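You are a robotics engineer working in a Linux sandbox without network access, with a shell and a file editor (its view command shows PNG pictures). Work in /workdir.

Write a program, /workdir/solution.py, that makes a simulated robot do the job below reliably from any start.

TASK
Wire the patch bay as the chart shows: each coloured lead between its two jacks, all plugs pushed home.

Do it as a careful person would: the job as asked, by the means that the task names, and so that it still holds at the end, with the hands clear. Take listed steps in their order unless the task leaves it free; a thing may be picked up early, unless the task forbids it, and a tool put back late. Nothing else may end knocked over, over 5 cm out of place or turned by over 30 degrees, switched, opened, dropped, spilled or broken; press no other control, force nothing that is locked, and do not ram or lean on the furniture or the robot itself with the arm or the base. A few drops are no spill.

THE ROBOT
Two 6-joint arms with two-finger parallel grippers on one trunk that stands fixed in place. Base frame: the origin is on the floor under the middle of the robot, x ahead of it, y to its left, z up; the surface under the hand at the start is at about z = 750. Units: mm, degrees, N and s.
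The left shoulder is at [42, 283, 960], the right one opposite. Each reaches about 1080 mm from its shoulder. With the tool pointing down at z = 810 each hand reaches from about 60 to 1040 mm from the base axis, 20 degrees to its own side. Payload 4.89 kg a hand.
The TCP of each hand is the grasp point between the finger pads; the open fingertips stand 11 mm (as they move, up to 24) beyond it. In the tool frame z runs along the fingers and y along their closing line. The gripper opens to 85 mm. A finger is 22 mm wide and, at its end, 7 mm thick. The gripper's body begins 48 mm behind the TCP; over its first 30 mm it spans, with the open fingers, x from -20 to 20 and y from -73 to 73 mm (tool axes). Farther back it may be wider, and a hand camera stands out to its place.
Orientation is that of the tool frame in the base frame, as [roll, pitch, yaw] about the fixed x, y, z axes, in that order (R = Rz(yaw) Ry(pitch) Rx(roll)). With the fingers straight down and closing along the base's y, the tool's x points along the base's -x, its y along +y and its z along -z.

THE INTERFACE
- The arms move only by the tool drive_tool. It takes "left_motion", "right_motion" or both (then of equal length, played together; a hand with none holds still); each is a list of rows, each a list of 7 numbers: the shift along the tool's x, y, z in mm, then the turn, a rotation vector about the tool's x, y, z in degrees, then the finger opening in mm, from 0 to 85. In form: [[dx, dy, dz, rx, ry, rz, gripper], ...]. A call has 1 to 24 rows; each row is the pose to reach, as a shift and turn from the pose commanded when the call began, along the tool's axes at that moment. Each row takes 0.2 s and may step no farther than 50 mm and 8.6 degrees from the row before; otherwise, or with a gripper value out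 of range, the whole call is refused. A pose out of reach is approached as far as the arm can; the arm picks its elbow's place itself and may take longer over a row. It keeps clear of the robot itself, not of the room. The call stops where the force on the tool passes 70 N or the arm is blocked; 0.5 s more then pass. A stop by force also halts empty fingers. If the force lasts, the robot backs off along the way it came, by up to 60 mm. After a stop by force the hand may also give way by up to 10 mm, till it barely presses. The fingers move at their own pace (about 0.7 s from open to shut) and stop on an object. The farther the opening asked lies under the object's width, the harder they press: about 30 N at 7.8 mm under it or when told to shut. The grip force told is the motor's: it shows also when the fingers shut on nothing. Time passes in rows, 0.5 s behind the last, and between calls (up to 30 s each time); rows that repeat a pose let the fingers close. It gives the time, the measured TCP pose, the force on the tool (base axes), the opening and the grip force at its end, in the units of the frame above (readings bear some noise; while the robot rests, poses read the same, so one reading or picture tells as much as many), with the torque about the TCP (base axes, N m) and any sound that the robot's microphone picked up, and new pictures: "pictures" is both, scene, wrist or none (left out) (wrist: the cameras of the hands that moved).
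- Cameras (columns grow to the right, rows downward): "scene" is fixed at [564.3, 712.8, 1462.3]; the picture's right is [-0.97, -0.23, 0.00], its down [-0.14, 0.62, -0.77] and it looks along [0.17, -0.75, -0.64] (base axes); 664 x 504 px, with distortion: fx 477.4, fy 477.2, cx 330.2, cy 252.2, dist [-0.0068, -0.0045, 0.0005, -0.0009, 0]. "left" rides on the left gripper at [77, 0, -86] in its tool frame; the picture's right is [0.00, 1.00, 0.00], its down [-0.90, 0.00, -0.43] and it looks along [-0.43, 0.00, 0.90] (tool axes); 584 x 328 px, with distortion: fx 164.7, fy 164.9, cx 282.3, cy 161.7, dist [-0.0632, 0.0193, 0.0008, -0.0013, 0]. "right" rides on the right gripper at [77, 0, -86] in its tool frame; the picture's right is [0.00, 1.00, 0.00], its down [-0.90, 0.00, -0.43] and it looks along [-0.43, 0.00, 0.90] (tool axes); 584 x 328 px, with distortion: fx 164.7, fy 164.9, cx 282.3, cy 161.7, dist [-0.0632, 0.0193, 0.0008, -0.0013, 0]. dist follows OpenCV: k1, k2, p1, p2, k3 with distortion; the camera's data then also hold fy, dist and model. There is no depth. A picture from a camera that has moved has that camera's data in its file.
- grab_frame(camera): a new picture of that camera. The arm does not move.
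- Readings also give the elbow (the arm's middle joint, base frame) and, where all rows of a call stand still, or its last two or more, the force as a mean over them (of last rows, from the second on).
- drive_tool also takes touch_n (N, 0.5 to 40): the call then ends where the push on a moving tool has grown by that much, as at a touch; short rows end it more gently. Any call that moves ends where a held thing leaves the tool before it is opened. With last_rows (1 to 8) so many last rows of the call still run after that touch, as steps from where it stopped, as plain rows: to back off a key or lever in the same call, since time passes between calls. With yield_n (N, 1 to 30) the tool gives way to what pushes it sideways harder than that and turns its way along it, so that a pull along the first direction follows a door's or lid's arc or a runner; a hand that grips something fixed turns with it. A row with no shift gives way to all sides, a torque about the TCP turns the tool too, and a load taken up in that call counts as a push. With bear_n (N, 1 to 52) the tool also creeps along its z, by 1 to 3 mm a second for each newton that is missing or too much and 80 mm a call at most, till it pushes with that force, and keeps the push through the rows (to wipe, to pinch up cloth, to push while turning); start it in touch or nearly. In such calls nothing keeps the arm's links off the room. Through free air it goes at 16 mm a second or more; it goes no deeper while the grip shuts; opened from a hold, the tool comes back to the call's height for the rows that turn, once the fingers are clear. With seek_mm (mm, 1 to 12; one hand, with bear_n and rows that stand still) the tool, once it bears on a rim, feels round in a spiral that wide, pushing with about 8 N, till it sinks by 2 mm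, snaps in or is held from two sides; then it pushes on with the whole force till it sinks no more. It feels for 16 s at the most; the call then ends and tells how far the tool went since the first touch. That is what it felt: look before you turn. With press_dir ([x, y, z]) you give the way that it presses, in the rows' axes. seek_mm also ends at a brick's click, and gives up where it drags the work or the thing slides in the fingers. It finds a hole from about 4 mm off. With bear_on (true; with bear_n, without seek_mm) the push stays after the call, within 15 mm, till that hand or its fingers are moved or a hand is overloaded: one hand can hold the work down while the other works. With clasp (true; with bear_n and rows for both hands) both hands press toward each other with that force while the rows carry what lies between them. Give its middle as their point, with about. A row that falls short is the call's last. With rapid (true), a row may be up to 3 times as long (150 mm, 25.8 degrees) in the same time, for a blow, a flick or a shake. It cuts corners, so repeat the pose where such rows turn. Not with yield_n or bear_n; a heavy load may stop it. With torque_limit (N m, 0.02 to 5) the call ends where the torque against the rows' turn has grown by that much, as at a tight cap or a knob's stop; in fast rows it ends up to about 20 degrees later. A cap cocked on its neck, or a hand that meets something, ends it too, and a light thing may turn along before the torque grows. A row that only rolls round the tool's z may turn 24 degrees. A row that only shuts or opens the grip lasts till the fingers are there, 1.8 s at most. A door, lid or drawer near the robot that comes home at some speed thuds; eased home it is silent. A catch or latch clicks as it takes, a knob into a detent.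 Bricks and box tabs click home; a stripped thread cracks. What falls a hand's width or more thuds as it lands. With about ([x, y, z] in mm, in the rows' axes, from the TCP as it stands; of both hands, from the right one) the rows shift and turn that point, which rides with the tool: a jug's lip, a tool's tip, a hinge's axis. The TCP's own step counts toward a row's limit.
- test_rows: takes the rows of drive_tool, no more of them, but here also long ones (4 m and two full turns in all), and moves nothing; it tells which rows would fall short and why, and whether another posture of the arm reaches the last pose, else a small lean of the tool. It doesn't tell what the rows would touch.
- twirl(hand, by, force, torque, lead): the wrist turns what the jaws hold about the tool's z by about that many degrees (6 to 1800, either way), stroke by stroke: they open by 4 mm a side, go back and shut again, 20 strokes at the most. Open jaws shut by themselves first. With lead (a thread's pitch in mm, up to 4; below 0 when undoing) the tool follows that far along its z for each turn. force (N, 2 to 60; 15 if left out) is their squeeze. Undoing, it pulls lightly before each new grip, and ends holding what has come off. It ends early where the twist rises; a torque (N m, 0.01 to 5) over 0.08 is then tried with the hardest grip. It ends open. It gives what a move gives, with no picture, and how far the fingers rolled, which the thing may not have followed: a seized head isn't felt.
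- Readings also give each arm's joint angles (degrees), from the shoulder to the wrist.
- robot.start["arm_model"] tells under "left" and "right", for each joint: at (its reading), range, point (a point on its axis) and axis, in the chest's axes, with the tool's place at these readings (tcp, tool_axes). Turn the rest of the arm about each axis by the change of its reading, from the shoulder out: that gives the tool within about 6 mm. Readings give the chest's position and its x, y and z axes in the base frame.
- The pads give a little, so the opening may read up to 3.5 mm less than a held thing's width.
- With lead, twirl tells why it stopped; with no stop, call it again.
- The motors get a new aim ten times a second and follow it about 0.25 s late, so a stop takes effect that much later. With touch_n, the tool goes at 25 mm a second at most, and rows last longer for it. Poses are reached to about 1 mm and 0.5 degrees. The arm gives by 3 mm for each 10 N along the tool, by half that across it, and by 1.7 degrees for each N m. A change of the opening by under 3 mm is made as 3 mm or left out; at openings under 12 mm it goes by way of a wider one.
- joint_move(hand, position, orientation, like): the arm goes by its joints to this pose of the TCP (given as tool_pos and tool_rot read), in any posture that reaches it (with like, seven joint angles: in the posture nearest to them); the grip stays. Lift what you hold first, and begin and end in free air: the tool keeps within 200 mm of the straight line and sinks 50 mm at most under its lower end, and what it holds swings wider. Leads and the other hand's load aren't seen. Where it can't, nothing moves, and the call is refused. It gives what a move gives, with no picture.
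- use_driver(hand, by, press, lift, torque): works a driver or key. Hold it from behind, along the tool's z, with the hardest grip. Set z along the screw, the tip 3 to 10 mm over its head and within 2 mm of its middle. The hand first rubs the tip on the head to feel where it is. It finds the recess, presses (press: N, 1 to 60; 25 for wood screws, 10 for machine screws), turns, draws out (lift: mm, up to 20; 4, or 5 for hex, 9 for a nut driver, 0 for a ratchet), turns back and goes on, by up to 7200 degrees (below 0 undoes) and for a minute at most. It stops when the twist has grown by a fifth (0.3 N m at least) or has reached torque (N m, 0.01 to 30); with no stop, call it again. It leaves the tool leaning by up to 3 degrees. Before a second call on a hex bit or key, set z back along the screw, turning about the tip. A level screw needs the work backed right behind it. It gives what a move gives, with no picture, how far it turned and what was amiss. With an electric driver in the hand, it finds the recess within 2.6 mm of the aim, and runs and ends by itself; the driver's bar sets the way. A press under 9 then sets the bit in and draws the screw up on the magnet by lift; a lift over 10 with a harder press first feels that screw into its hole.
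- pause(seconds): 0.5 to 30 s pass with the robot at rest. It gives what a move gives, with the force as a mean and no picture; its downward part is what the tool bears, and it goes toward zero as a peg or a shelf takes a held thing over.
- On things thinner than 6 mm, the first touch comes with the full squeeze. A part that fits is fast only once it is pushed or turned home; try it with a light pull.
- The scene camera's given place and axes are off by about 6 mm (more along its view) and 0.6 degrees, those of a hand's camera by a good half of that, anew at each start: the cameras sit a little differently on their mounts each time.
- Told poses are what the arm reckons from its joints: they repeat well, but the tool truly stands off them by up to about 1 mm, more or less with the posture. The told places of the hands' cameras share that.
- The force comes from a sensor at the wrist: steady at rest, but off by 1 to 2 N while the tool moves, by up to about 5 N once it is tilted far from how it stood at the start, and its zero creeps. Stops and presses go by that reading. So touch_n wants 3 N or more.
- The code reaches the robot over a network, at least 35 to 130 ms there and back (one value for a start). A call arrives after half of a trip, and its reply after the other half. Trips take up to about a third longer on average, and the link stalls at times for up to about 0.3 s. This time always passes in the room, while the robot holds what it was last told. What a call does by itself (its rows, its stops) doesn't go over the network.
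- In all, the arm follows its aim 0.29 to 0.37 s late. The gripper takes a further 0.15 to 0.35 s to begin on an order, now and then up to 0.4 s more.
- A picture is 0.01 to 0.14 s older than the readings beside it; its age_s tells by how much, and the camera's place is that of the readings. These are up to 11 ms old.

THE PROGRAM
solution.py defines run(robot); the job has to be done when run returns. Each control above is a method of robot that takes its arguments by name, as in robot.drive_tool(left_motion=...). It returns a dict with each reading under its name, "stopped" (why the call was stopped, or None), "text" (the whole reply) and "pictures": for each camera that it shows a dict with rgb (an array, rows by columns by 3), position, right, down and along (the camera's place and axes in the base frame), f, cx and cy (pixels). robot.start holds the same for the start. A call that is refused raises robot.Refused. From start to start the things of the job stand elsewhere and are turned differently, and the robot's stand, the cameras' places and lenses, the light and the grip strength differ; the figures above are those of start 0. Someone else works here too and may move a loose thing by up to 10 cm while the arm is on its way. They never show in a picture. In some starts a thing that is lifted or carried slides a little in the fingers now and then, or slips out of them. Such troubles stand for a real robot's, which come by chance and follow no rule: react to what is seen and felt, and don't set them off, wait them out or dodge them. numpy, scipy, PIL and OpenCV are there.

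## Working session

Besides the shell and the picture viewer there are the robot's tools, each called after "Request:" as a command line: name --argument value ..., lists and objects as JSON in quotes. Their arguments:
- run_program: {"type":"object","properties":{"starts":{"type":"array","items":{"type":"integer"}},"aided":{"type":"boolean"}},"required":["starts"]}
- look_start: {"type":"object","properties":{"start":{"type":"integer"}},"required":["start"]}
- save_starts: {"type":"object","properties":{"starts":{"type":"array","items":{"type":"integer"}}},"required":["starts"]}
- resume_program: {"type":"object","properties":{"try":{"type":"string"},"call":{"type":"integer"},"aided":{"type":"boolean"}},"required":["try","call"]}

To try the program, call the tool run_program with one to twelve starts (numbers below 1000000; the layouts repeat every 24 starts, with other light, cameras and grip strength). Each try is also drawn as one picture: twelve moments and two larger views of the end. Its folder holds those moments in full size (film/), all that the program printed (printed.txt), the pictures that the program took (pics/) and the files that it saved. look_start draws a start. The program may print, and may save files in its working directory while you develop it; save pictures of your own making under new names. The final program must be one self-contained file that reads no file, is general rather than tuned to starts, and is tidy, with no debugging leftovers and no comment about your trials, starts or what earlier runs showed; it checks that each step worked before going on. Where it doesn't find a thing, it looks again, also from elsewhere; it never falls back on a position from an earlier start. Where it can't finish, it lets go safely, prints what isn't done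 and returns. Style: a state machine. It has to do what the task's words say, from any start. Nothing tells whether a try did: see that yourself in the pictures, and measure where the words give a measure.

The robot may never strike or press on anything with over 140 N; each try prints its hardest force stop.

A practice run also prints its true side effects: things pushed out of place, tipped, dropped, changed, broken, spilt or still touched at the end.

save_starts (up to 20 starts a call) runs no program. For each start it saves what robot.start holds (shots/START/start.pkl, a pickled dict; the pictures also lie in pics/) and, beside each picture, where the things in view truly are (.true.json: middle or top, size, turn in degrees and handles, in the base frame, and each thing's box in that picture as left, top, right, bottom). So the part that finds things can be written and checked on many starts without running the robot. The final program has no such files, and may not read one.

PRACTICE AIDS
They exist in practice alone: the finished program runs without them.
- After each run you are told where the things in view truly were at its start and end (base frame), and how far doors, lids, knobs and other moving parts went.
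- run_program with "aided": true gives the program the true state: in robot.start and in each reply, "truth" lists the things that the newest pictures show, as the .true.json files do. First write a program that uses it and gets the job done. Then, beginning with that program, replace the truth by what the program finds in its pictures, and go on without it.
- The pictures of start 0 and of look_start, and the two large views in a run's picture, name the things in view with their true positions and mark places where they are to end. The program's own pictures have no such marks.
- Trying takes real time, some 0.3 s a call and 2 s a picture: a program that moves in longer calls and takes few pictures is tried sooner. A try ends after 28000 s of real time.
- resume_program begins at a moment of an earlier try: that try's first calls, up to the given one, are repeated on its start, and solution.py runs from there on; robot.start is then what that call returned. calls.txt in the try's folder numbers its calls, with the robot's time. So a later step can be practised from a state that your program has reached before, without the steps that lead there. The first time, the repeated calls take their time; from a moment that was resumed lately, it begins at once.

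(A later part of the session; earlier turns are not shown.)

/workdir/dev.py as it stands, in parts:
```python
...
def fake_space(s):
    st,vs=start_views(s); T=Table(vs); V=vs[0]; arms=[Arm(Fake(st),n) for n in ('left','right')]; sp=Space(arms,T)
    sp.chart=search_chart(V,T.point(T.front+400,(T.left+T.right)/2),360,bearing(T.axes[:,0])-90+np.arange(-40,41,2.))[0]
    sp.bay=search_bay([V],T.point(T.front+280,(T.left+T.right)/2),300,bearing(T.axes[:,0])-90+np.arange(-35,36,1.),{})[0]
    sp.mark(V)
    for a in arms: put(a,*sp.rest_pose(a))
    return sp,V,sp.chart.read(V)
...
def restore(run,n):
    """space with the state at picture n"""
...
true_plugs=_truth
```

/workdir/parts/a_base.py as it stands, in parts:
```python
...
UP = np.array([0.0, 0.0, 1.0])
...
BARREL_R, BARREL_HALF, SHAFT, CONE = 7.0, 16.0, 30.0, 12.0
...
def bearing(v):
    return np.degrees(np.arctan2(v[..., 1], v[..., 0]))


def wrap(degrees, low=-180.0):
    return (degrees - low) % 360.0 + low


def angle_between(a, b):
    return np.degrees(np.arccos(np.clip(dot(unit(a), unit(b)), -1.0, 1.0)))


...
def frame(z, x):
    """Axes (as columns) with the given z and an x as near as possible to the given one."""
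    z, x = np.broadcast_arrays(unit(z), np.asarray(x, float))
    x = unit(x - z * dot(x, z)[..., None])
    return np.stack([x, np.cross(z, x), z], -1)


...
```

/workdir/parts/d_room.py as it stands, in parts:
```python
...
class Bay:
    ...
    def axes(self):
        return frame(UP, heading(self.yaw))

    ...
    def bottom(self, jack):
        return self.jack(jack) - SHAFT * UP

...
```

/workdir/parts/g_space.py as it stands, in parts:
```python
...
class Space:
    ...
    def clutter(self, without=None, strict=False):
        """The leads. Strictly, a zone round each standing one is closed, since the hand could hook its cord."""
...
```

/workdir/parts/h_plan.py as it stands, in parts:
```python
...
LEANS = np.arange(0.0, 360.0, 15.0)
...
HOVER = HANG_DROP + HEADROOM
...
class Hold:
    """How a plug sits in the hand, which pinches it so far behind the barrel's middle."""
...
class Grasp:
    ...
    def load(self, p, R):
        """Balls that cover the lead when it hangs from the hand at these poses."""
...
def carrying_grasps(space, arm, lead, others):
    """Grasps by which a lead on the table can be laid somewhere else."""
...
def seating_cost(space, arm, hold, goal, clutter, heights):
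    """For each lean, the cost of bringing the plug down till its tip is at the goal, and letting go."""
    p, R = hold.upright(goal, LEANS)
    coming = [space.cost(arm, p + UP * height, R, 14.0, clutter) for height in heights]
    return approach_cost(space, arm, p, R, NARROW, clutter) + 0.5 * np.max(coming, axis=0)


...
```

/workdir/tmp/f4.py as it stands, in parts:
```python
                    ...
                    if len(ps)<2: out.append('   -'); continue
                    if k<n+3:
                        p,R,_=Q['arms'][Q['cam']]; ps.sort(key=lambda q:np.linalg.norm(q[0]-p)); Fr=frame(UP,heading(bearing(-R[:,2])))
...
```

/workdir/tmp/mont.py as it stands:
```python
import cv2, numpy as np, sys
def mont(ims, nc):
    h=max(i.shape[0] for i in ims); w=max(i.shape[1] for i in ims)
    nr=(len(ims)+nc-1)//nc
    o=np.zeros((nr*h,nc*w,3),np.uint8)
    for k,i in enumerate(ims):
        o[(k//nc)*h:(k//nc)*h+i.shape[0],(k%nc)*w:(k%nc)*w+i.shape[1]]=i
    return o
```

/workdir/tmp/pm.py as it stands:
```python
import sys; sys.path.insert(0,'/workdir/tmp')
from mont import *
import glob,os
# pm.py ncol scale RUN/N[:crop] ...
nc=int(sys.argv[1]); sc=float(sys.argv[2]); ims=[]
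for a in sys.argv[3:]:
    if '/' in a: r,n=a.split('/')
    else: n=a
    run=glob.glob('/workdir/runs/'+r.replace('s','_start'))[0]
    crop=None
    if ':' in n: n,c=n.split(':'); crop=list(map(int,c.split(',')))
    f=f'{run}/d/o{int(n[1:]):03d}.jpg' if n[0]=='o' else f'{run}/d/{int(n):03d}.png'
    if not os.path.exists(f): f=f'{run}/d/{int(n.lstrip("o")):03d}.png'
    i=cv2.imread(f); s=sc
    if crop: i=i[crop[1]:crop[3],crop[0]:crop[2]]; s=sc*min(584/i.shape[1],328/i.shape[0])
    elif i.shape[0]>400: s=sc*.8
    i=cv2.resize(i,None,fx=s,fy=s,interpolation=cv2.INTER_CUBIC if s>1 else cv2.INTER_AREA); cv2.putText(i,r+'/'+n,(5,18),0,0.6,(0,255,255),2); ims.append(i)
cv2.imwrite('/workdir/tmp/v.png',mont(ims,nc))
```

```bash
cd /workdir; sed -i "s/if k<n+3:/if k<n+3 and Q['cam']!='scene':/" tmp/f4.py; ./py tmp/f4.py 024
```

```text
blue   024s58  40 take est -113 A  -1  -1 | -119 63 -103 tip -111 57 | -115 62 -108 tip -105 57 | -122 72  -16 tip  -99 58 |   91 125   38 tip   91 125 cord42F
blue   024s59  46 take est  -93 A  -1  -2 | -102 54  -75 tip  -96 46 |   21 91 -207 tip   29 91 |  113 53    0 tip  147 79 |  113 53    0 tip  147 79 cord32F
blue   024s59  53 take est  -85 A  -0  -1 |  -88 55  -82 tip  -82 47 |  -87 56  -84 tip  -81 48 |  -92 57  -12 tip  -81 44 | -100 60   24 tip  -86 39 cord32F
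blue   024s63  46 take est  -77 A  -0  -1 |  -76 44  -54 tip  -70 36 |  -75 43  -54 tip  -69 36 |  -81 43   -8 tip  -75 32 |  -90 48   26 tip  -83 29 cord32F
blue   024s65  46 take est -116 A  -1  -1 | -128 65 -117 tip -119 60 | -130 63 -122 tip -121 59 | -130 70  -13 tip -121 55 | -121 78   19 tip -111 56 cord42F
blue   024s67  46 take est -121 A  -1  -1 | -125 64 -112 tip -116 59 | -130 71 -115 tip -122 66 | -130 78  -15 tip -115 61 | -135 79   17 tip -115 56 cord42F
blue   024s68  46 take est  -94 A  -0  -1 |  -91 50  -66 tip  -85 42 |  -91 51  -68 tip  -85 43 |  -96 52  -10 tip  -90 43 | -105 54   27 tip  -98 38 cord42F
blue   024s69  46 take est  -83 A  -1  -1 | -101 57  -78 tip  -94 49 | -105 52  -83 tip  -98 44 | -109 58  -10 tip -101 46 | -114 60   25 tip -103 42 cord55F
blue   024s74  46 take est -118 A  -2  -1 | -121 47  -59 tip -117 39 | -113 51  -60 tip -108 43 | -118 49   -9 tip -113 39 | -127 49   26 tip -121 32 cord42F
blue   024s74  55 unpl est  -88 A   0   0 |  -71 49  -60 tip  -67 41 |  -76 46  -60 tip  -73 39 |  -75 50   -8 tip  -71 40 |  -83 49   27 tip  -78 32 cord42F
blue   024s75  49 take est  -91 A  -0  -1 |  -80 44  -54 tip  -75 37 |  -81 45  -54 tip  -76 38 |  -82 43   -8 tip  -74 33 |  -96 45   26 tip  -87 27 cord55F
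blue   024s77  46 take est -122 A  -1  -1 | -117 59  -97 tip -109 52 | -116 60 -101 tip -108 54 | -118 65  -13 tip -105 50 | -122 66   24 tip -107 47 cord42F
blue   024s77  55 unpl est  -66 A   0  -1 |  -71 59 -105 tip  -62 53 |  -72 57 -106 tip  -63 51 |  -79 64  -13 tip  -63 50 |  -87 68   19 tip  -65 46 cord42F
blue   024s78  51 take est -101 A  -0  -1 | -105 53  -72 tip -104 45 | -104 53  -76 tip -104 44 | -103 56  -10 tip -103 48 | -103 59   29 tip -103 49 cord58T+plug70F
blue   024s79  54 take est -110 A   0   0 | -106 54  -71 tip -106 46 | -106 55  -74 tip -106 46 | -105 53  -11 tip -105 45 | -104 57   29 tip -104 46 cord58T
green  024s58 104 take est -101 A   0   0 |  -79 48  -59 tip  -74 40 |  -79 47  -59 tip  -72 39 |  -83 47   -7 tip  -76 37 |  -94 48   25 tip  -81 28 plug70F
green  024s59 127 take est -101 A  -0  -1 |  -81 47  -57 tip  -75 39 |  -81 46  -57 tip  -75 38 |  -85 45   -8 tip  -78 35 |  -98 47   25 tip  -89 27 plug72T
green  024s63  99 take est  -98 A  -0  -1 |  -76 46  -57 tip  -70 38 |  -76 46  -57 tip  -70 39 |  -83 42   -7 tip  -74 31 |  -93 46   25 tip  -83 26 plug70F
green  024s65  84 take est  -98 A  -0  -1 |  -78 45  -56 tip  -71 37 |  -79 46  -56 tip  -74 38 |  -84 46   -8 tip  -78 36 |  -94 49   26 tip  -86 30 plug70F
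green  024s67  99 take est -101 A  -0  -1 |  -80 46  -57 tip  -74 38 |  -79 45  -57 tip  -73 37 |  -86 44   -9 tip  -80 34 |  -94 46   25 tip  -84 27 plug70F
green  024s68  84 take est  -94 A  -0  -1 |  -80 48  -58 tip  -75 41 |  -81 49  -59 tip  -77 42 |  -85 44  -10 tip  -78 35 |  -97 47   26 tip  -88 28 plug72T
green  024s69  95 take est  -96 A  -0  -1 |  -80 47  -57 tip  -74 40 |  -81 47  -56 tip  -76 40 |  -85 43  -11 tip  -78 33 |  -96 45   25 tip  -87 26 plug70F
green  024s74 103 take est -101 A   0   0 | -108 58  -98 tip -100 51 | -114 61 -103 tip -108 55 | -116 64  -13 tip -101 50 |  116 81    6 tip  116 81 cord72T
green  024s74 112 unpl est -111 A  -1  -1 | -105 52 -115 tip  -94 46 | -116 63 -116 tip -111 58 | -117 65  -16 tip  -94 48 |  101 59    6 tip  101 59 cord72T
green  024s74 121 unpl est  -72 A   0   0 |  -91 53 -116 tip  -80 47 |  -88 51 -116 tip  -76 46 |  -95 61  -14 tip  -78 46 |  102 56    6 tip  102 56 cord72T
green  024s74 130 unpl est  -54 A   0   0 |  -93 48 -133 tip  -81 44 |  -82 52 -126 tip  -69 47 |  -84 66  -16 tip  -65 48 |  168 84    9 tip  168 84 cord72T
green  024s75  88 take est  -87 A  -0  -1 |  -74 43  -55 tip  -67 35 |  -74 46  -56 tip  -68 39 |  -78 42   -9 tip  -70 31 |  -90 46   26 tip  -81 26 
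green  024s77 133 take est  -98 A  -0  -1 |  -77 44  -55 tip  -70 35 |  -78 45  -58 tip  -71 36 |  -82 44   -9 tip  -75 34 |  -93 48   26 tip  -84 29 plug72T
green  024s78 100 take est -105 A  -0  -1 |  -83 46  -58 tip  -78 39 |  -82 46  -58 tip  -77 39 |  -87 45  -10 tip  -81 35 |  -98 48   26 tip  -90 29 plug70F
green  024s79 124 take est -101 A  -0  -1 |  -81 47  -59 tip  -75 39 |  -83 48  -59 tip  -78 41 |  -87 44  -10 tip  -80 34 |  -97 46   26 tip  -88 28 plug58T
red    024s58  22 take est   99 A  -0  -1 |   86 49  -56 tip   84 55 |   87 46  -56 tip   84 53 |   88 46   -7 tip   87 47 |   91 44   30 tip   90 46 
red    024s59  22 take est  -72 A  -0  -2 |  -75 43  -51 tip  -69 36 |  -76 42  -50 tip  -70 34 |  -76 41   -7 tip  -68 30 |  -89 44   26 tip  -78 26 
red    024s63  22 take est -108 A  -0  -1 | -103 44  -53 tip -104 36 | -105 43  -52 tip -105 35 | -104 41   -7 tip -104 35 | -100 45   29 tip -100 34 
red    024s65  22 take est  -94 A  -0  -2 |  -78 45  -50 tip  -73 37 |  -78 45  -51 tip  -73 37 |  -82 39   -9 tip  -75 30 |  -90 44   26 tip  -81 26 
red    024s67  22 take est  -60 A  -0  -1 |  -73 43  -50 tip  -67 36 |  -74 43  -51 tip  -67 35 |  -79 44   -9 tip  -73 35 |  -89 45   26 tip  -80 27 
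red    024s68  22 take est  -97 A  -1  -5 |  -82 42  -48 tip  -78 34 |  -82 41  -47 tip  -77 33 |  -84 40   -9 tip  -78 29 |  -91 43   27 tip  -83 27 
red    024s69  22 take est  -73 A  -0  -1 |  -70 42  -48 tip  -64 34 |  -71 42  -49 tip  -65 34 |  -76 39  -10 tip  -70 30 |  -87 44   26 tip  -79 26 
red    024s74  22 take est  -86 A  -0  -1 |  -73 44  -51 tip  -68 37 |  -76 45  -51 tip  -71 38 |  -81 41   -9 tip  -76 33 |  -92 44   26 tip  -84 27 
red    024s75  25 take est   97 A  -0  -1 |   87 46  -56 tip   85 53 |   88 45  -56 tip   86 52 |   86 43   -7 tip   85 46 |   91 42   30 tip   89 47 
red    024s77  22 take est  -62 A  -0  -2 |  -70 41  -47 tip  -64 33 |  -71 41  -48 tip  -64 33 |  -73 38   -9 tip  -64 28 |  -86 42   26 tip  -74 23 
red    024s78  22 take est  -78 A  -0  -1 |  -72 44  -51 tip  -66 36 |  -73 43  -51 tip  -67 35 |  -76 43  -11 tip  -71 35 |  -88 45   26 tip  -81 28 
red    024s79  22 take est  -86 A  -0  -1 |  -69 43  -49 tip  -63 35 |  -69 42  -50 tip  -63 35 |  -72 40  -11 tip  -65 30 |  -87 44   26 tip  -77 24 
white  024s58 132 take est  -93 A  -1  -2 |  -83 44  -55 tip  -77 36 |  -80 46  -56 tip  -74 39 |  -86 41   -7 tip  -78 30 |  -95 45   25 tip  -82 25 plug72T
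white  024s59 151 take est  -81 A  -0  -1 |  -82 46  -58 tip  -77 39 |  -84 47  -58 tip  -78 40 |  -88 44   -9 tip  -82 34 | -100 47   26 tip  -92 28 plug72T
white  024s63 123 take est  -94 A  -0  -1 |  -95 48  -63 tip  -92 41 |  -99 47  -63 tip  -97 40 |  -97 45   -8 tip  -94 37 | -100 47   29 tip  -97 36 plug70F
white  024s65 108 take est  -99 A  -0  -1 |  -93 49  -65 tip  -90 42 |  -92 53  -67 tip  -89 46 |  -96 49   -7 tip  -92 43 | -101 50   29 tip  -97 40 plug70F
white  024s67 123 take est  -88 A  -0  -1 |  -91 47  -58 tip  -85 40 |  -96 44  -57 tip  -90 36 |  -95 45  -10 tip  -88 36 | -105 46   26 tip  -93 28 plug72T
white  024s68 108 take est -109 A  -1  -1 |  -94 48  -58 tip  -88 41 |  -95 45  -58 tip  -89 37 |  -98 44  -10 tip  -92 35 | -110 46   26 tip -100 29 plug70F
white  024s69 119 take est  -84 A  -1  -2 |  -85 45  -56 tip  -79 38 |  -85 46  -57 tip  -79 39 |  -88 43  -11 tip  -80 33 |  -98 46   26 tip  -85 27 plug70F
white  024s74 152 take est  -86 A  -0  -1 |  -79 45  -56 tip  -73 38 |  -80 46  -57 tip  -75 38 |  -84 43   -8 tip  -77 33 |  -95 45   25 tip  -85 25 plug72T
white  024s75 107 take est  -95 A  -0  -1 |  -71 42  -53 tip  -64 35 |  -73 43  -54 tip  -66 36 |  -79 41  -10 tip  -72 31 |  -89 46   25 tip  -80 26 
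white  024s77 157 take est  -96 A  -0  -1 |  -85 43  -56 tip  -78 36 |  -83 45  -59 tip  -77 38 |  -89 43  -10 tip  -80 33 | -101 46   25 tip  -89 27 plug72T
white  024s78 124 take est  -69 A  -0  -1 |  -79 46  -57 tip  -73 38 |  -79 47  -59 tip  -74 39 |  -85 47  -11 tip  -79 38 |  -94 49   26 tip  -86 31 plug70F
white  024s79 148 take est  -81 A   0   0 |  -76 47  -56 tip  -70 40 |  -78 47  -56 tip  -73 39 |  -82 44  -11 tip  -76 34 |  -93 46   26 tip  -84 28 plug72T
yellow 024s58  72 take est -100 A  -1  -1 | -103 52  -71 tip  -96 44 | -103 53  -74 tip  -96 45 | -109 51   -9 tip  -99 38 | -117 55   24 tip -102 33 cord58T
yellow 024s59  82 take est  -89 A  -1  -1 | -103 53  -73 tip  -97 44 | -102 56  -77 tip  -96 47 | -108 54  -12 tip -100 41 | -118 58   24 tip -108 36 cord58T
yellow 024s59  91 unpl est  -58 A   0   0 |  -78 54  -86 tip  -72 45 |  -73 52  -87 tip  -66 43 |  -77 55  -11 tip  -67 41 |  -85 60   22 tip  -71 36 cord58T
yellow 024s59 100 unpl est  -62 A  -0  -1 |  -72 54  -89 tip  -66 46 |  -74 55  -90 tip  -68 47 |  -78 59  -11 tip  -68 44 |  -87 63   22 tip  -73 38 cord58T
yellow 024s59 109 unpl est  -55 A   0  -1 |  -65 54  -91 tip  -58 45 |  -56 50  -91 tip  -47 42 |  -62 56  -11 tip  -53 39 |  -70 61   22 tip  -59 36 cord58T
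yellow 024s63  71 take est  -98 A  -0  -1 | -112 59  -86 tip -108 51 | -103 55  -88 tip  -98 47 | -104 59   -9 tip -100 48 | -109 61   27 tip -104 46 cord42F
yellow 024s65  66 take est -103 A  -1  -8 | -101 44  -52 tip  -98 35 | -105 45  -53 tip -102 35 | -109 42   -7 tip -108 30 | -104 44   29 tip -101 33 
yellow 024s67  75 take est  -85 A  -0  -1 |  -88 48  -62 tip  -84 40 |  -90 45  -61 tip  -86 37 |  -92 49   -8 tip  -86 38 | -100 52   25 tip  -93 32 cord42F
yellow 024s68  66 take est -110 A  -0  -1 | -108 63  -80 tip -107 57 | -108 59  -88 tip -108 52 | -105 60  -11 tip -104 49 | -108 62   29 tip -108 50 
yellow 024s69  71 take est  -86 A  -1  -2 |  -92 46  -58 tip  -86 38 |  -93 48  -58 tip  -88 40 |  -96 47  -10 tip  -90 36 | -105 51   25 tip  -96 31 cord58T
yellow 024s74  85 take est -105 A  -0  -1 | -105 53  -66 tip -104 46 | -108 55  -67 tip -107 48 | -105 50  -11 tip -104 43 | -104 51   29 tip -103 42 
yellow 024s75  69 take est  -82 A  -0  -1 |  -73 44  -54 tip  -67 37 |  -76 45  -54 tip  -70 38 |  -79 42   -8 tip  -72 32 |  -91 45   25 tip  -81 26 
yellow 024s77  89 take est -113 A  -0  -1 | -134 66 -119 tip -124 63 | -125 46 -124 tip -110 44 | -127 52  -15 tip -117 29 | -129 63   16 tip -120 30 cord58T+plug70F
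yellow 024s77 105 unpl est  -80 A   0   0 | -128 60 -126 tip -115 57 | -105 43 -100 tip  -82 37 | -105 54  -13 tip  -93 35 | -106 63   21 tip  -93 37 cord58T+plug70F
yellow 024s77 115 unpl est  -87 A   0  -1 |  -97 60 -127 tip  -83 57 |  -93 60 -126 tip  -79 57 |  -69 68  -22 tip  -40 57 |  135 69    7 tip  135 69 cord58T+plug70F
yellow 024s78  76 take est  -53 A  -0  -2 |  -74 43  -53 tip  -68 35 |  -73 43  -53 tip  -67 35 |  -80 44   -8 tip  -74 34 |  -88 48   26 tip  -79 30 cord42F
yellow 024s79  79 take est  -89 A   0   0 |  -97 54  -74 tip  -90 47 | -103 50  -79 tip  -96 42 | -104 54  -13 tip  -94 42 | -114 58   22 tip  -98 36 cord58T+plug70F
yellow 024s79  88 unpl est  -78 A   0   0 |  -75 55  -87 tip  -67 47 |  -77 57  -89 tip  -71 49 |  -84 58  -11 tip  -71 43 |  -94 62   20 tip  -75 36 cord58T+plug70F
yellow 024s79  97 unpl est  -66 A   0   0 |  -76 53  -90 tip  -68 46 |  -74 54  -92 tip  -66 46 |  -86 59  -12 tip  -76 44 |  -92 64   21 tip  -77 41 cord58T+plug70F
yellow 024s79 106 unpl est  -70 A   0   0 |  -76 54  -92 tip  -68 47 |  -78 54  -92 tip  -71 47 |  -86 57  -12 tip  -72 41 |  -93 63   20 tip  -72 38 cord58T+plug70F
```

```bash
cd /workdir; tmp/lg2 024_start68 146 171 150; python3 tmp/pm.py 3 1.0 024s68/o145 156 157 158 159 o161 o162 o163 164 165 166 o170
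```

```text
c710 p146 find_lead orange | p149 direct 1000.0 least 3.1 2 plugs None | p149 move 17.0
c716 p149 move_lead orange | p149 grasp orange left plug 72 True 0.2 [944. 349. 757.] to [728. 152. 757.] 90 | p150 last look [ 0.7 -0.1 0. ] 0.3 0.96 1.0 | - | p150 width 13.7 33.1 [-0.6 0.4 0.2] [1.5 1.2 0.1]
c731 p151 find_lead orange | p154 direct 15.8 least 3.1 2 plugs ('right', 35, 0.5, -90, (15.314112400641626, 225.0)) | p154 move 15.8
c737 p154 take_first orange | p155 last look [-0.1 0.1 0. ] 0.1 0.87 1.0 | - | p155 width 14.0 32.8 [-0.3 0.5 -0.6] [ 2.7 2.7 -3. ]
c745 p155 bring_first orange | p156 side -61 4.9 (0, 7) -46.0 | p158 peck 0.0 315 10.5 | p158 <snap']
c791 p160 check_second orange | p163 2nd [-63, -37, 24, 0.9, [-0.5, -0.19 | p163 placed orange [-63. -37. 24.] tilt 32 cost 1025 fault 0 | p163 remedy gain 1023.9 effort 78.9 right 45.0 28.5 50.9 [-91, -76, -76]
c797 p163 unplug orange | p163 unplug grasp right 1.6 28.0 -89 -61 | p164 last look [0. 0. 0.] 0.0 0.83 0.99 | - | p164 width 14.0 32.4 [ 0.6 -0.7 -0.8] [ 0.4 -2.1 0.1] | p164 <pop'] | p164 pulled [ 0.3 0.5 -1.1] 14.0
c805 p164 bring_first orange | p165 side -150 24.5 (0, 7) 14.0 | p165 SETBACK the lead hangs the wrong way round
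c818 p167 check_second purple | p170 2nd [-57, -51, 4, 0.87, [-0.96, -0.11 | p170 placed purple [-58. -51. 4.] tilt 74 cost 45 fault 10 | p170 remedy gain 40.5 effort 3.8 right 45.0 0.0 2.7 [-136, -121, -121]
c824 p170 shift_second purple | p171 last look [ 0.9 0.2 -0.8] 4.0 0.96 1.0 | - | p171 width 14.0 32.9 [-0.6 -0.1 -0.1] [2.1 1.1 0.3] | p171 tug stopped in row 16 (r [-0.6 0.7 0. ] [ 0. 0.1 -0. ] [ 851. -147. 870.] 13
```

View /workdir/tmp/v.png

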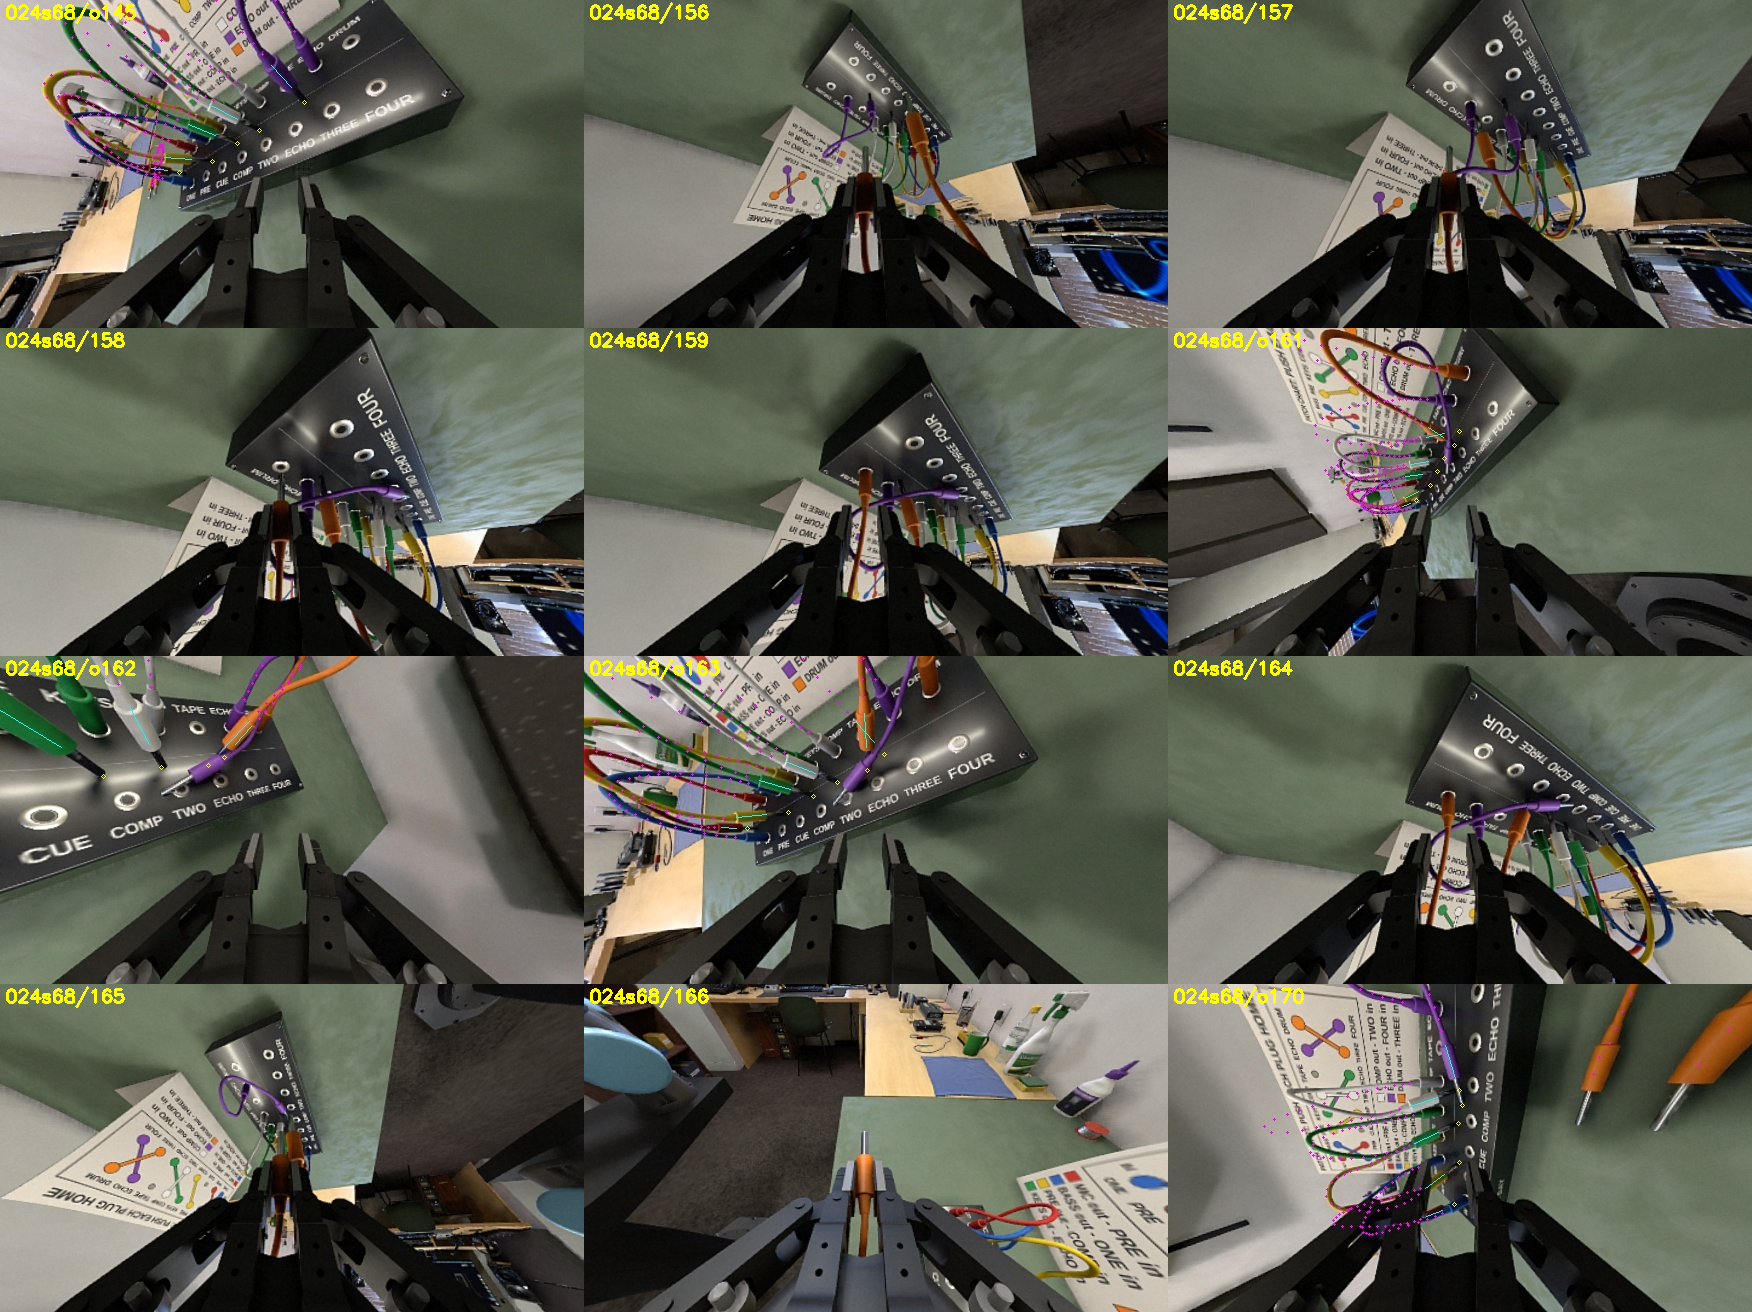

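```bash
cd /workdir; cat > tmp/f5.py <<'E'
from dev import *
import re,dev
orig=dev.cord_holds
for run in sys.argv[1:]:
    for d in sorted(glob.glob(f'/workdir/runs/{run}_start*')):
        for l in open(d+'/log.txt'):
            m=re.match(r'\[ *([\d.]+) c(\d+) p(\d+)\] +(.*)',l)
            if m and m[4].startswith('move '): mc=m[4]
            if m and m[4].startswith('grasp ') and 'cord' in m[4]:
                name=d.split('/')[-1]; n=int(m[3]); col=m[4].split()[1]
                sp=restore(name,n+1)
                out=[]
                for arm in sp.arms:
                    gs=carrying_grasps(sp,arm,sp.lying[col],sp.clutter(col))
                    pg=[g for g in gs if g.plug]
                    out.append((arm.name,len(sp.lying[col].plugs),pg and (round(pg[0].cost,1),pg[0].slant,pg[0].mirrored)))
                T=sp.table; 
                print(name,m[4][:44],mc,out,[int(p.centre@T.axes[:,1]-T.right) for p in sp.lying[col].plugs],[int(p.centre@T.axes[:,0]-T.front) for p in sp.lying[col].plugs],[int(wrap(bearing(p.axis)-bearing(T.axes[:,0]))) for p in sp.lying[col].plugs])
E
./py tmp/f5.py 024 &
cat > tmp/f6.py <<'E'
from dev import *
for s in range(24):
    sp,V,_=fake_space(s); out=[]
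    for col in (1,2,3,4,6,7):
        best=-999
        for arm in sp.arms:
            for slant in (35.,28.):
                c=seating_cost(sp,arm,Hold(slant,6.),sp.bay.bottom((0,col)),sp.clutter(),[SHAFT,75.,SHAFT+HOVER])
                fine=np.arange(-90,46,5.); cc=np.interp(fine+sp.bay.yaw,LEANS,c,period=360)
                ok=fine[cc<6]
                if len(ok): best=max(best,ok.max()) if slant==35 else best
        out.append(int(best))
    print(s,out,flush=True)
E
./py tmp/f6.py > tmp/f6.out; wait; cat tmp/f6.out
```

```text
024_start58 grasp blue right cord 213 42 False 14.0 [ 65 move 16.5 [('left', 2, []), ('right', 2, [])] [83, 122] [218, 206] [17, 16]
024_start58 grasp yellow right cord 209 58 True 5.2 [ 75 move 7.0 [('left', 2, []), ('right', 2, [])] [167, 207] [311, 314] [-2, -2]
024_start59 grasp blue right cord 210 32 False 15.6 [ 62 move 30.7 [('left', 2, []), ('right', 2, [])] [85, 123] [137, 125] [16, 16]
024_start59 grasp yellow right cord 209 58 True 5.7 [ 82 move 7.4 [('left', 2, []), ('right', 2, [])] [130, 170] [336, 335] [1, 1]
024_start63 grasp blue right cord 225 32 False 11.8 [ 65 move 21.2 [('left', 2, []), ('right', 2, [])] [90, 130] [210, 207] [2, 3]
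024_start63 grasp yellow right cord 210 42 False 6.2 [ 7 move 9.1 [('left', 2, []), ('right', 2, [])] [141, 179] [312, 297] [18, 17]
024_start65 grasp blue right cord 219 42 False 7.4 [ 689 move 15.2 [('left', 2, []), ('right', 2, [])] [96, 131] [239, 219] [30, 30]
024_start67 grasp blue right cord 217 42 False 7.9 [ 837 move 10.9 [('left', 2, []), ('right', 2, [])] [77, 114] [397, 382] [21, 21]
024_start67 grasp yellow right cord 213 42 False 5.7 [ 8 move 8.4 [('left', 2, []), ('right', 2, [])] [169, 208] [368, 360] [11, 11]
024_start68 grasp blue right cord 219 42 False 9.2 [ 848 move 15.7 [('left', 2, []), ('right', 2, [])] [113, 152] [374, 368] [8, 8]
024_start68 grasp purple right cord 243 72 True 7.1 [ 84 move 8.7 [('left', 2, []), ('right', 2, [])] [318, 309] [316, 334] [48, 59]
024_start69 grasp blue right cord 216 55 False 10.3 [ 80 move 17.7 [('left', 2, []), ('right', 2, [])] [119, 159] [369, 366] [5, 4]
024_start69 grasp yellow right cord 219 58 True 10.5 [ 6 move 11.9 [('left', 2, []), ('right', 2, [])] [169, 206] [240, 240] [3, 0]
024_start74 grasp blue right cord 225 42 False 7.8 [ 794 move 11.3 [('left', 2, []), ('right', 2, [])] [104, 143] [342, 347] [-7, -7]
024_start74 grasp green left cord 209 72 True 5.8 [847.  move 7.7 [('left', 2, []), ('right', 2, [])] [962, 1002] [151, 169] [154, 149]
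024_start75 grasp blue left cord 236 55 False 6.2 [889.  move 10.7 [('left', 2, []), ('right', 2, [])] [84, 122] [305, 292] [19, 19]
024_start77 grasp blue right cord 212 42 False 16.6 [ 79 move 25.9 [('left', 2, []), ('right', 2, [])] [90, 127] [317, 303] [20, 20]
024_start77 grasp yellow right cord 223 58 True 7.5 [ 65 move 9.4 [('left', 2, []), ('right', 2, [])] [175, 214] [153, 163] [-13, -14]
024_start77 grasp purple right cord 231 58 True 5.6 [ 83 move 12.4 [('left', 2, []), ('right', 2, (5.7, 58, True))] [228, 267] [340, 343] [-4, -3]
024_start78 grasp blue right cord 217 58 True 5.1 [ 793. move 12.8 [('left', 2, []), ('right', 2, [])] [191, 230] [370, 363] [9, 8]
024_start78 grasp yellow right cord 240 42 False 6.3 [ 7 move 8.5 [('left', 2, []), ('right', 2, [])] [83, 132] [287, 311] [-30, -23]
024_start79 grasp yellow right cord 211 58 True 5.5 [ 78 move inf [('left', 2, []), ('right', 2, [])] [112, 67] [285, 255] [-33, -44]
024_start79 grasp blue right cord 214 58 True 6.1 [ 855. move 11.2 [('left', 2, []), ('right', 2, [])] [180, 220] [369, 354] [16, 14]
0 [10, 10, 25, 25, 25, 40]
1 [5, 5, 20, 20, 20, -40]
2 [-15, -15, -15, -15, -45, -60]
3 [45, 45, 45, 45, 45, 35]
4 [-15, 0, 0, 0, 0, -30]
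5 [-20, -20, -20, -20, -35, -65]
6 [0, 0, 0, 0, 0, -45]
7 [-15, -15, -15, -15, -15, -45]
8 [15, 15, 30, 30, -15, -30]
9 [-10, -10, -10, -10, -40, -55]
10 [5, 5, 5, 5, 5, 5]
11 [-20, -20, -20, -20, -20, -50]
12 [10, 10, 10, 25, 25, 25]
13 [-15, -15, -15, -15, -30, -60]
14 [10, 10, 10, 10, 10, -35]
15 [20, 20, 20, 20, -25, -55]
16 [-5, 10, 10, 25, 25, 40]
17 [15, 15, 30, 30, 45, 45]
18 [0, 0, 0, 0, 0, -45]
19 [0, 0, 0, 0, 0, 0]
20 [-5, -5, 10, 10, 10, -50]
21 [5, 5, 5, 5, -25, -55]
22 [-5, -5, -5, 10, 10, -50]
23 [-25, -25, -25, -10, -10, -10]
```

```bash
cd /workdir; for s in 58 59 65 67 68 69 74 77 78 79; do grep -E "grasp (blue|yellow|green) .*cord" runs/024_start$s/log.txt | sed "s/^/$s /" | cut -c1-130; done; cat > tmp/f7.py <<'E'
from dev import *
import re
for d in sorted(glob.glob(f'/workdir/runs/024_start*')):
    pend=None
    for l in open(d+'/log.txt'):
        m=re.match(r'\[ *([\d.]+) c(\d+) p(\d+)\] +(.*)',l)
        if not m: continue
        if m[4].startswith('grasp ') and 'cord' in m[4] and m[4].split()[1] not in ('purple','orange'):
            n=int(m[3]); col=m[4].split()[1]; out=[]
            for k in (n,n+2,n+3,n+4):
                Q=pickle.load(open(f'{d}/d/{k:03d}.pkl','rb')); ts=[t for t in Q['truth'] if t['name']==col+' plug']
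                ps=true_plugs(Q['truth'],col)
                if len(ps)==2:
                    (a,aa),(b,ba)=ps
                    s=f'gap {np.linalg.norm(a-b):3.0f} al {(a-b)@aa:4.0f} ang {angle_between(aa,ba):3.0f}'
                    if k==n+2:
                        p,R,_=Q['arms'][Q['cam']]; Fr=frame(UP,np.cross(R[:,1],UP)); s+=f' mid {(((a+b)/2-p)@Fr).round()} d {((a-b)@Fr).round()}'
                    out.append(s)
                else: out.append('-')
            print(d[-2:],m[4][6:32],' | '.join(out[:3]))
E
./py tmp/f7.py
```

```text
58 [ 253.8 c112 p33]   grasp blue right cord 213 42 False 14.0 [ 657. -626.  763.] to [ 661. -282.  757.] 75
58 [ 614.7 c270 p65]   grasp yellow right cord 209 58 True 5.2 [ 750. -498.  770.] to [ 661. -282.  757.] 75
59 [ 313.3 c134 p39]   grasp blue right cord 210 32 False 15.6 [ 628. -574.  768.] to [682.  10. 757.] 75
59 [ 757.6 c328 p75]   grasp yellow right cord 209 58 True 5.7 [ 824. -489.  769.] to [ 711. -273.  757.] 90
65 [ 325.8 c136 p39]   grasp blue right cord 219 42 False 7.4 [ 689. -655.  762.] to [ 665. -217.  757.] 75
67 [ 303.8 c134 p39]   grasp blue right cord 217 42 False 7.9 [ 837. -638.  763.] to [661.  77. 757.] 90
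67 [ 620.2 c285 p68]   grasp yellow right cord 213 42 False 5.7 [ 806. -531.  775.] to [661.  -3. 757.] 90
68 [ 370.8 c162 p39]   grasp blue right cord 219 42 False 9.2 [ 848. -556.  774.] to [702. -47. 757.] 90
69 [ 307.2 c133 p39]   grasp blue right cord 216 55 False 10.3 [ 804. -459.  768.] to [660. -60. 757.] 90
69 [ 603.1 c275 p64]   grasp yellow right cord 219 58 True 10.5 [ 679. -410.  775.] to [ 661. -220.  757.] 90
74 [ 312.3 c136 p39]   grasp blue right cord 225 42 False 7.8 [ 794. -463.  775.] to [ 667. -218.  757.] 75
74 [ 983.4 c446 p96]   grasp green left cord 209 72 True 5.8 [847. 324. 762.] to [666.  98. 757.] 90
77 [ 332.3 c143 p39]   grasp blue right cord 212 42 False 16.6 [ 799. -573.  763.] to [ 685. -227.  757.] 75
77 [ 787.8 c356 p77]   grasp yellow right cord 223 58 True 7.5 [ 658. -401.  762.] to [ 710. -270.  757.] 90
78 [ 314.6 c135 p39]   grasp blue right cord 217 58 True 5.1 [ 793. -405.  757.] to [ 680. -229.  757.] 90
78 [ 691.2 c301 p69]   grasp yellow right cord 240 42 False 6.3 [ 750. -457.  776.] to [656. -68. 757.] 90
79 [ 331.1 c146 p42]   grasp yellow right cord 211 58 True 5.5 [ 786. -476.  768.] to [ 734. -465.  757.] 30
79 [ 395.0 c167 p47]   grasp blue right cord 214 58 True 6.1 [ 855. -477.  757.] to [ 765. -230.  757.] 105
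58 blue right cord 213 42 Fal gap  40 al   -0 ang   0 | gap 102 al   29 ang   4 mid [ -24.    3. -129.] d [ 99. -17. -17.] | gap 125 al   40 ang  47
58 yellow right cord 209 58 T gap  40 al   -1 ang   0 | gap  81 al   38 ang  16 mid [  43.    9. -136.] d [-73.   9. -32.] | gap  81 al    9 ang  34
59 blue right cord 210 32 Fal gap  40 al   -1 ang   1 | gap  71 al   23 ang  12 mid [ -39.    5. -135.] d [ 65. -17. -22.] | gap  99 al   18 ang  42
59 yellow right cord 209 58 T gap  40 al   -0 ang   0 | gap  87 al   28 ang  13 mid [  34.   -8. -138.] d [-80.  19. -26.] | gap 106 al   23 ang  50
63 blue right cord 225 32 Fal gap  39 al    2 ang   4 | gap  79 al   56 ang  14 mid [ -61.  -10. -130.] d [ 62. -15. -46.] | gap  38 al    6 ang   9
63 yellow right cord 210 42 F gap  41 al   -4 ang   1 | gap  61 al   15 ang   4 mid [ -27.    4. -150.] d [ 59.  -7. -12.] | gap  80 al    8 ang  15
65 blue right cord 219 42 Fal gap  40 al   -1 ang   0 | gap 105 al   27 ang  11 mid [ -30.   -9. -129.] d [104.  -3. -16.] | gap 137 al   51 ang  54
67 blue right cord 217 42 Fal gap  40 al   -1 ang   0 | gap 105 al   28 ang   9 mid [ -31.    1. -127.] d [103. -12. -19.] | gap 140 al   58 ang  56
67 yellow right cord 213 42 F gap  40 al   -1 ang   0 | gap  76 al   46 ang  15 mid [ -54.    4. -136.] d [ 64. -12. -40.] | gap  77 al    8 ang  17
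68 blue right cord 219 42 Fal gap  41 al   -1 ang   1 | gap  79 al   54 ang  15 mid [ -60.   -8. -132.] d [ 63. -18. -43.] | gap  61 al   -1 ang   9
69 blue right cord 216 55 Fal gap  40 al   -0 ang   0 | gap  89 al   29 ang  17 mid [ -39.    5. -135.] d [ 83. -16. -28.] | gap 106 al   25 ang  48
69 yellow right cord 219 58 T gap  38 al   -1 ang   4 | gap  80 al   54 ang  14 mid [  55.   12. -134.] d [-65.  17. -44.] | gap  61 al    8 ang   7
74 blue right cord 225 42 Fal gap  40 al   -1 ang   0 | gap  89 al   60 ang  21 mid [ -56.   -8. -130.] d [ 70. -14. -53.] | gap  86 al   25 ang  72
74 green left cord 209 72 Tru gap  43 al   -0 ang  13 | gap 102 al   22 ang   6 mid [  17.   -2. -138.] d [-101.   11.  -11.] | gap 133 al   44 ang  60
75 blue left cord 236 55 Fals gap  40 al   -0 ang   0 | gap  90 al  -38 ang  15 mid [  25.    3. -142.] d [62. -3. 65.] | gap  38 al   -4 ang   1
77 blue right cord 212 42 Fal gap  40 al   -1 ang   0 | gap  87 al   25 ang   8 mid [ -25.   -9. -132.] d [ 86.  -8. -16.] | gap 111 al   30 ang  47
77 yellow right cord 223 58 T gap  39 al   -1 ang   0 | gap 104 al   12 ang   8 mid [   6.    6. -134.] d [-103.    3.   17.] | gap 169 al  136 ang  93
78 blue right cord 217 58 Tru gap  40 al   -2 ang   1 | gap  60 al  -11 ang   5 mid [ -12.   11. -148.] d [-55.  -1.  23.] | gap  81 al    0 ang  18
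78 yellow right cord 240 42 F gap  54 al    2 ang   9 | gap 101 al   76 ang  24 mid [ -55.   -7. -126.] d [ 76.  -0. -67.] | gap  33 al   -1 ang   6
79 yellow right cord 211 58 T gap  51 al    4 ang  27 | gap  71 al   10 ang   5 mid [  15.   -6. -146.] d [-70.  12.  -5.] | gap 102 al   23 ang  47
79 blue right cord 214 58 Tru gap  42 al   -5 ang   2 | gap  53 al  -16 ang   3 mid [ -15.    7. -151.] d [-47.   1.  25.] | gap  80 al    7 ang  20
```

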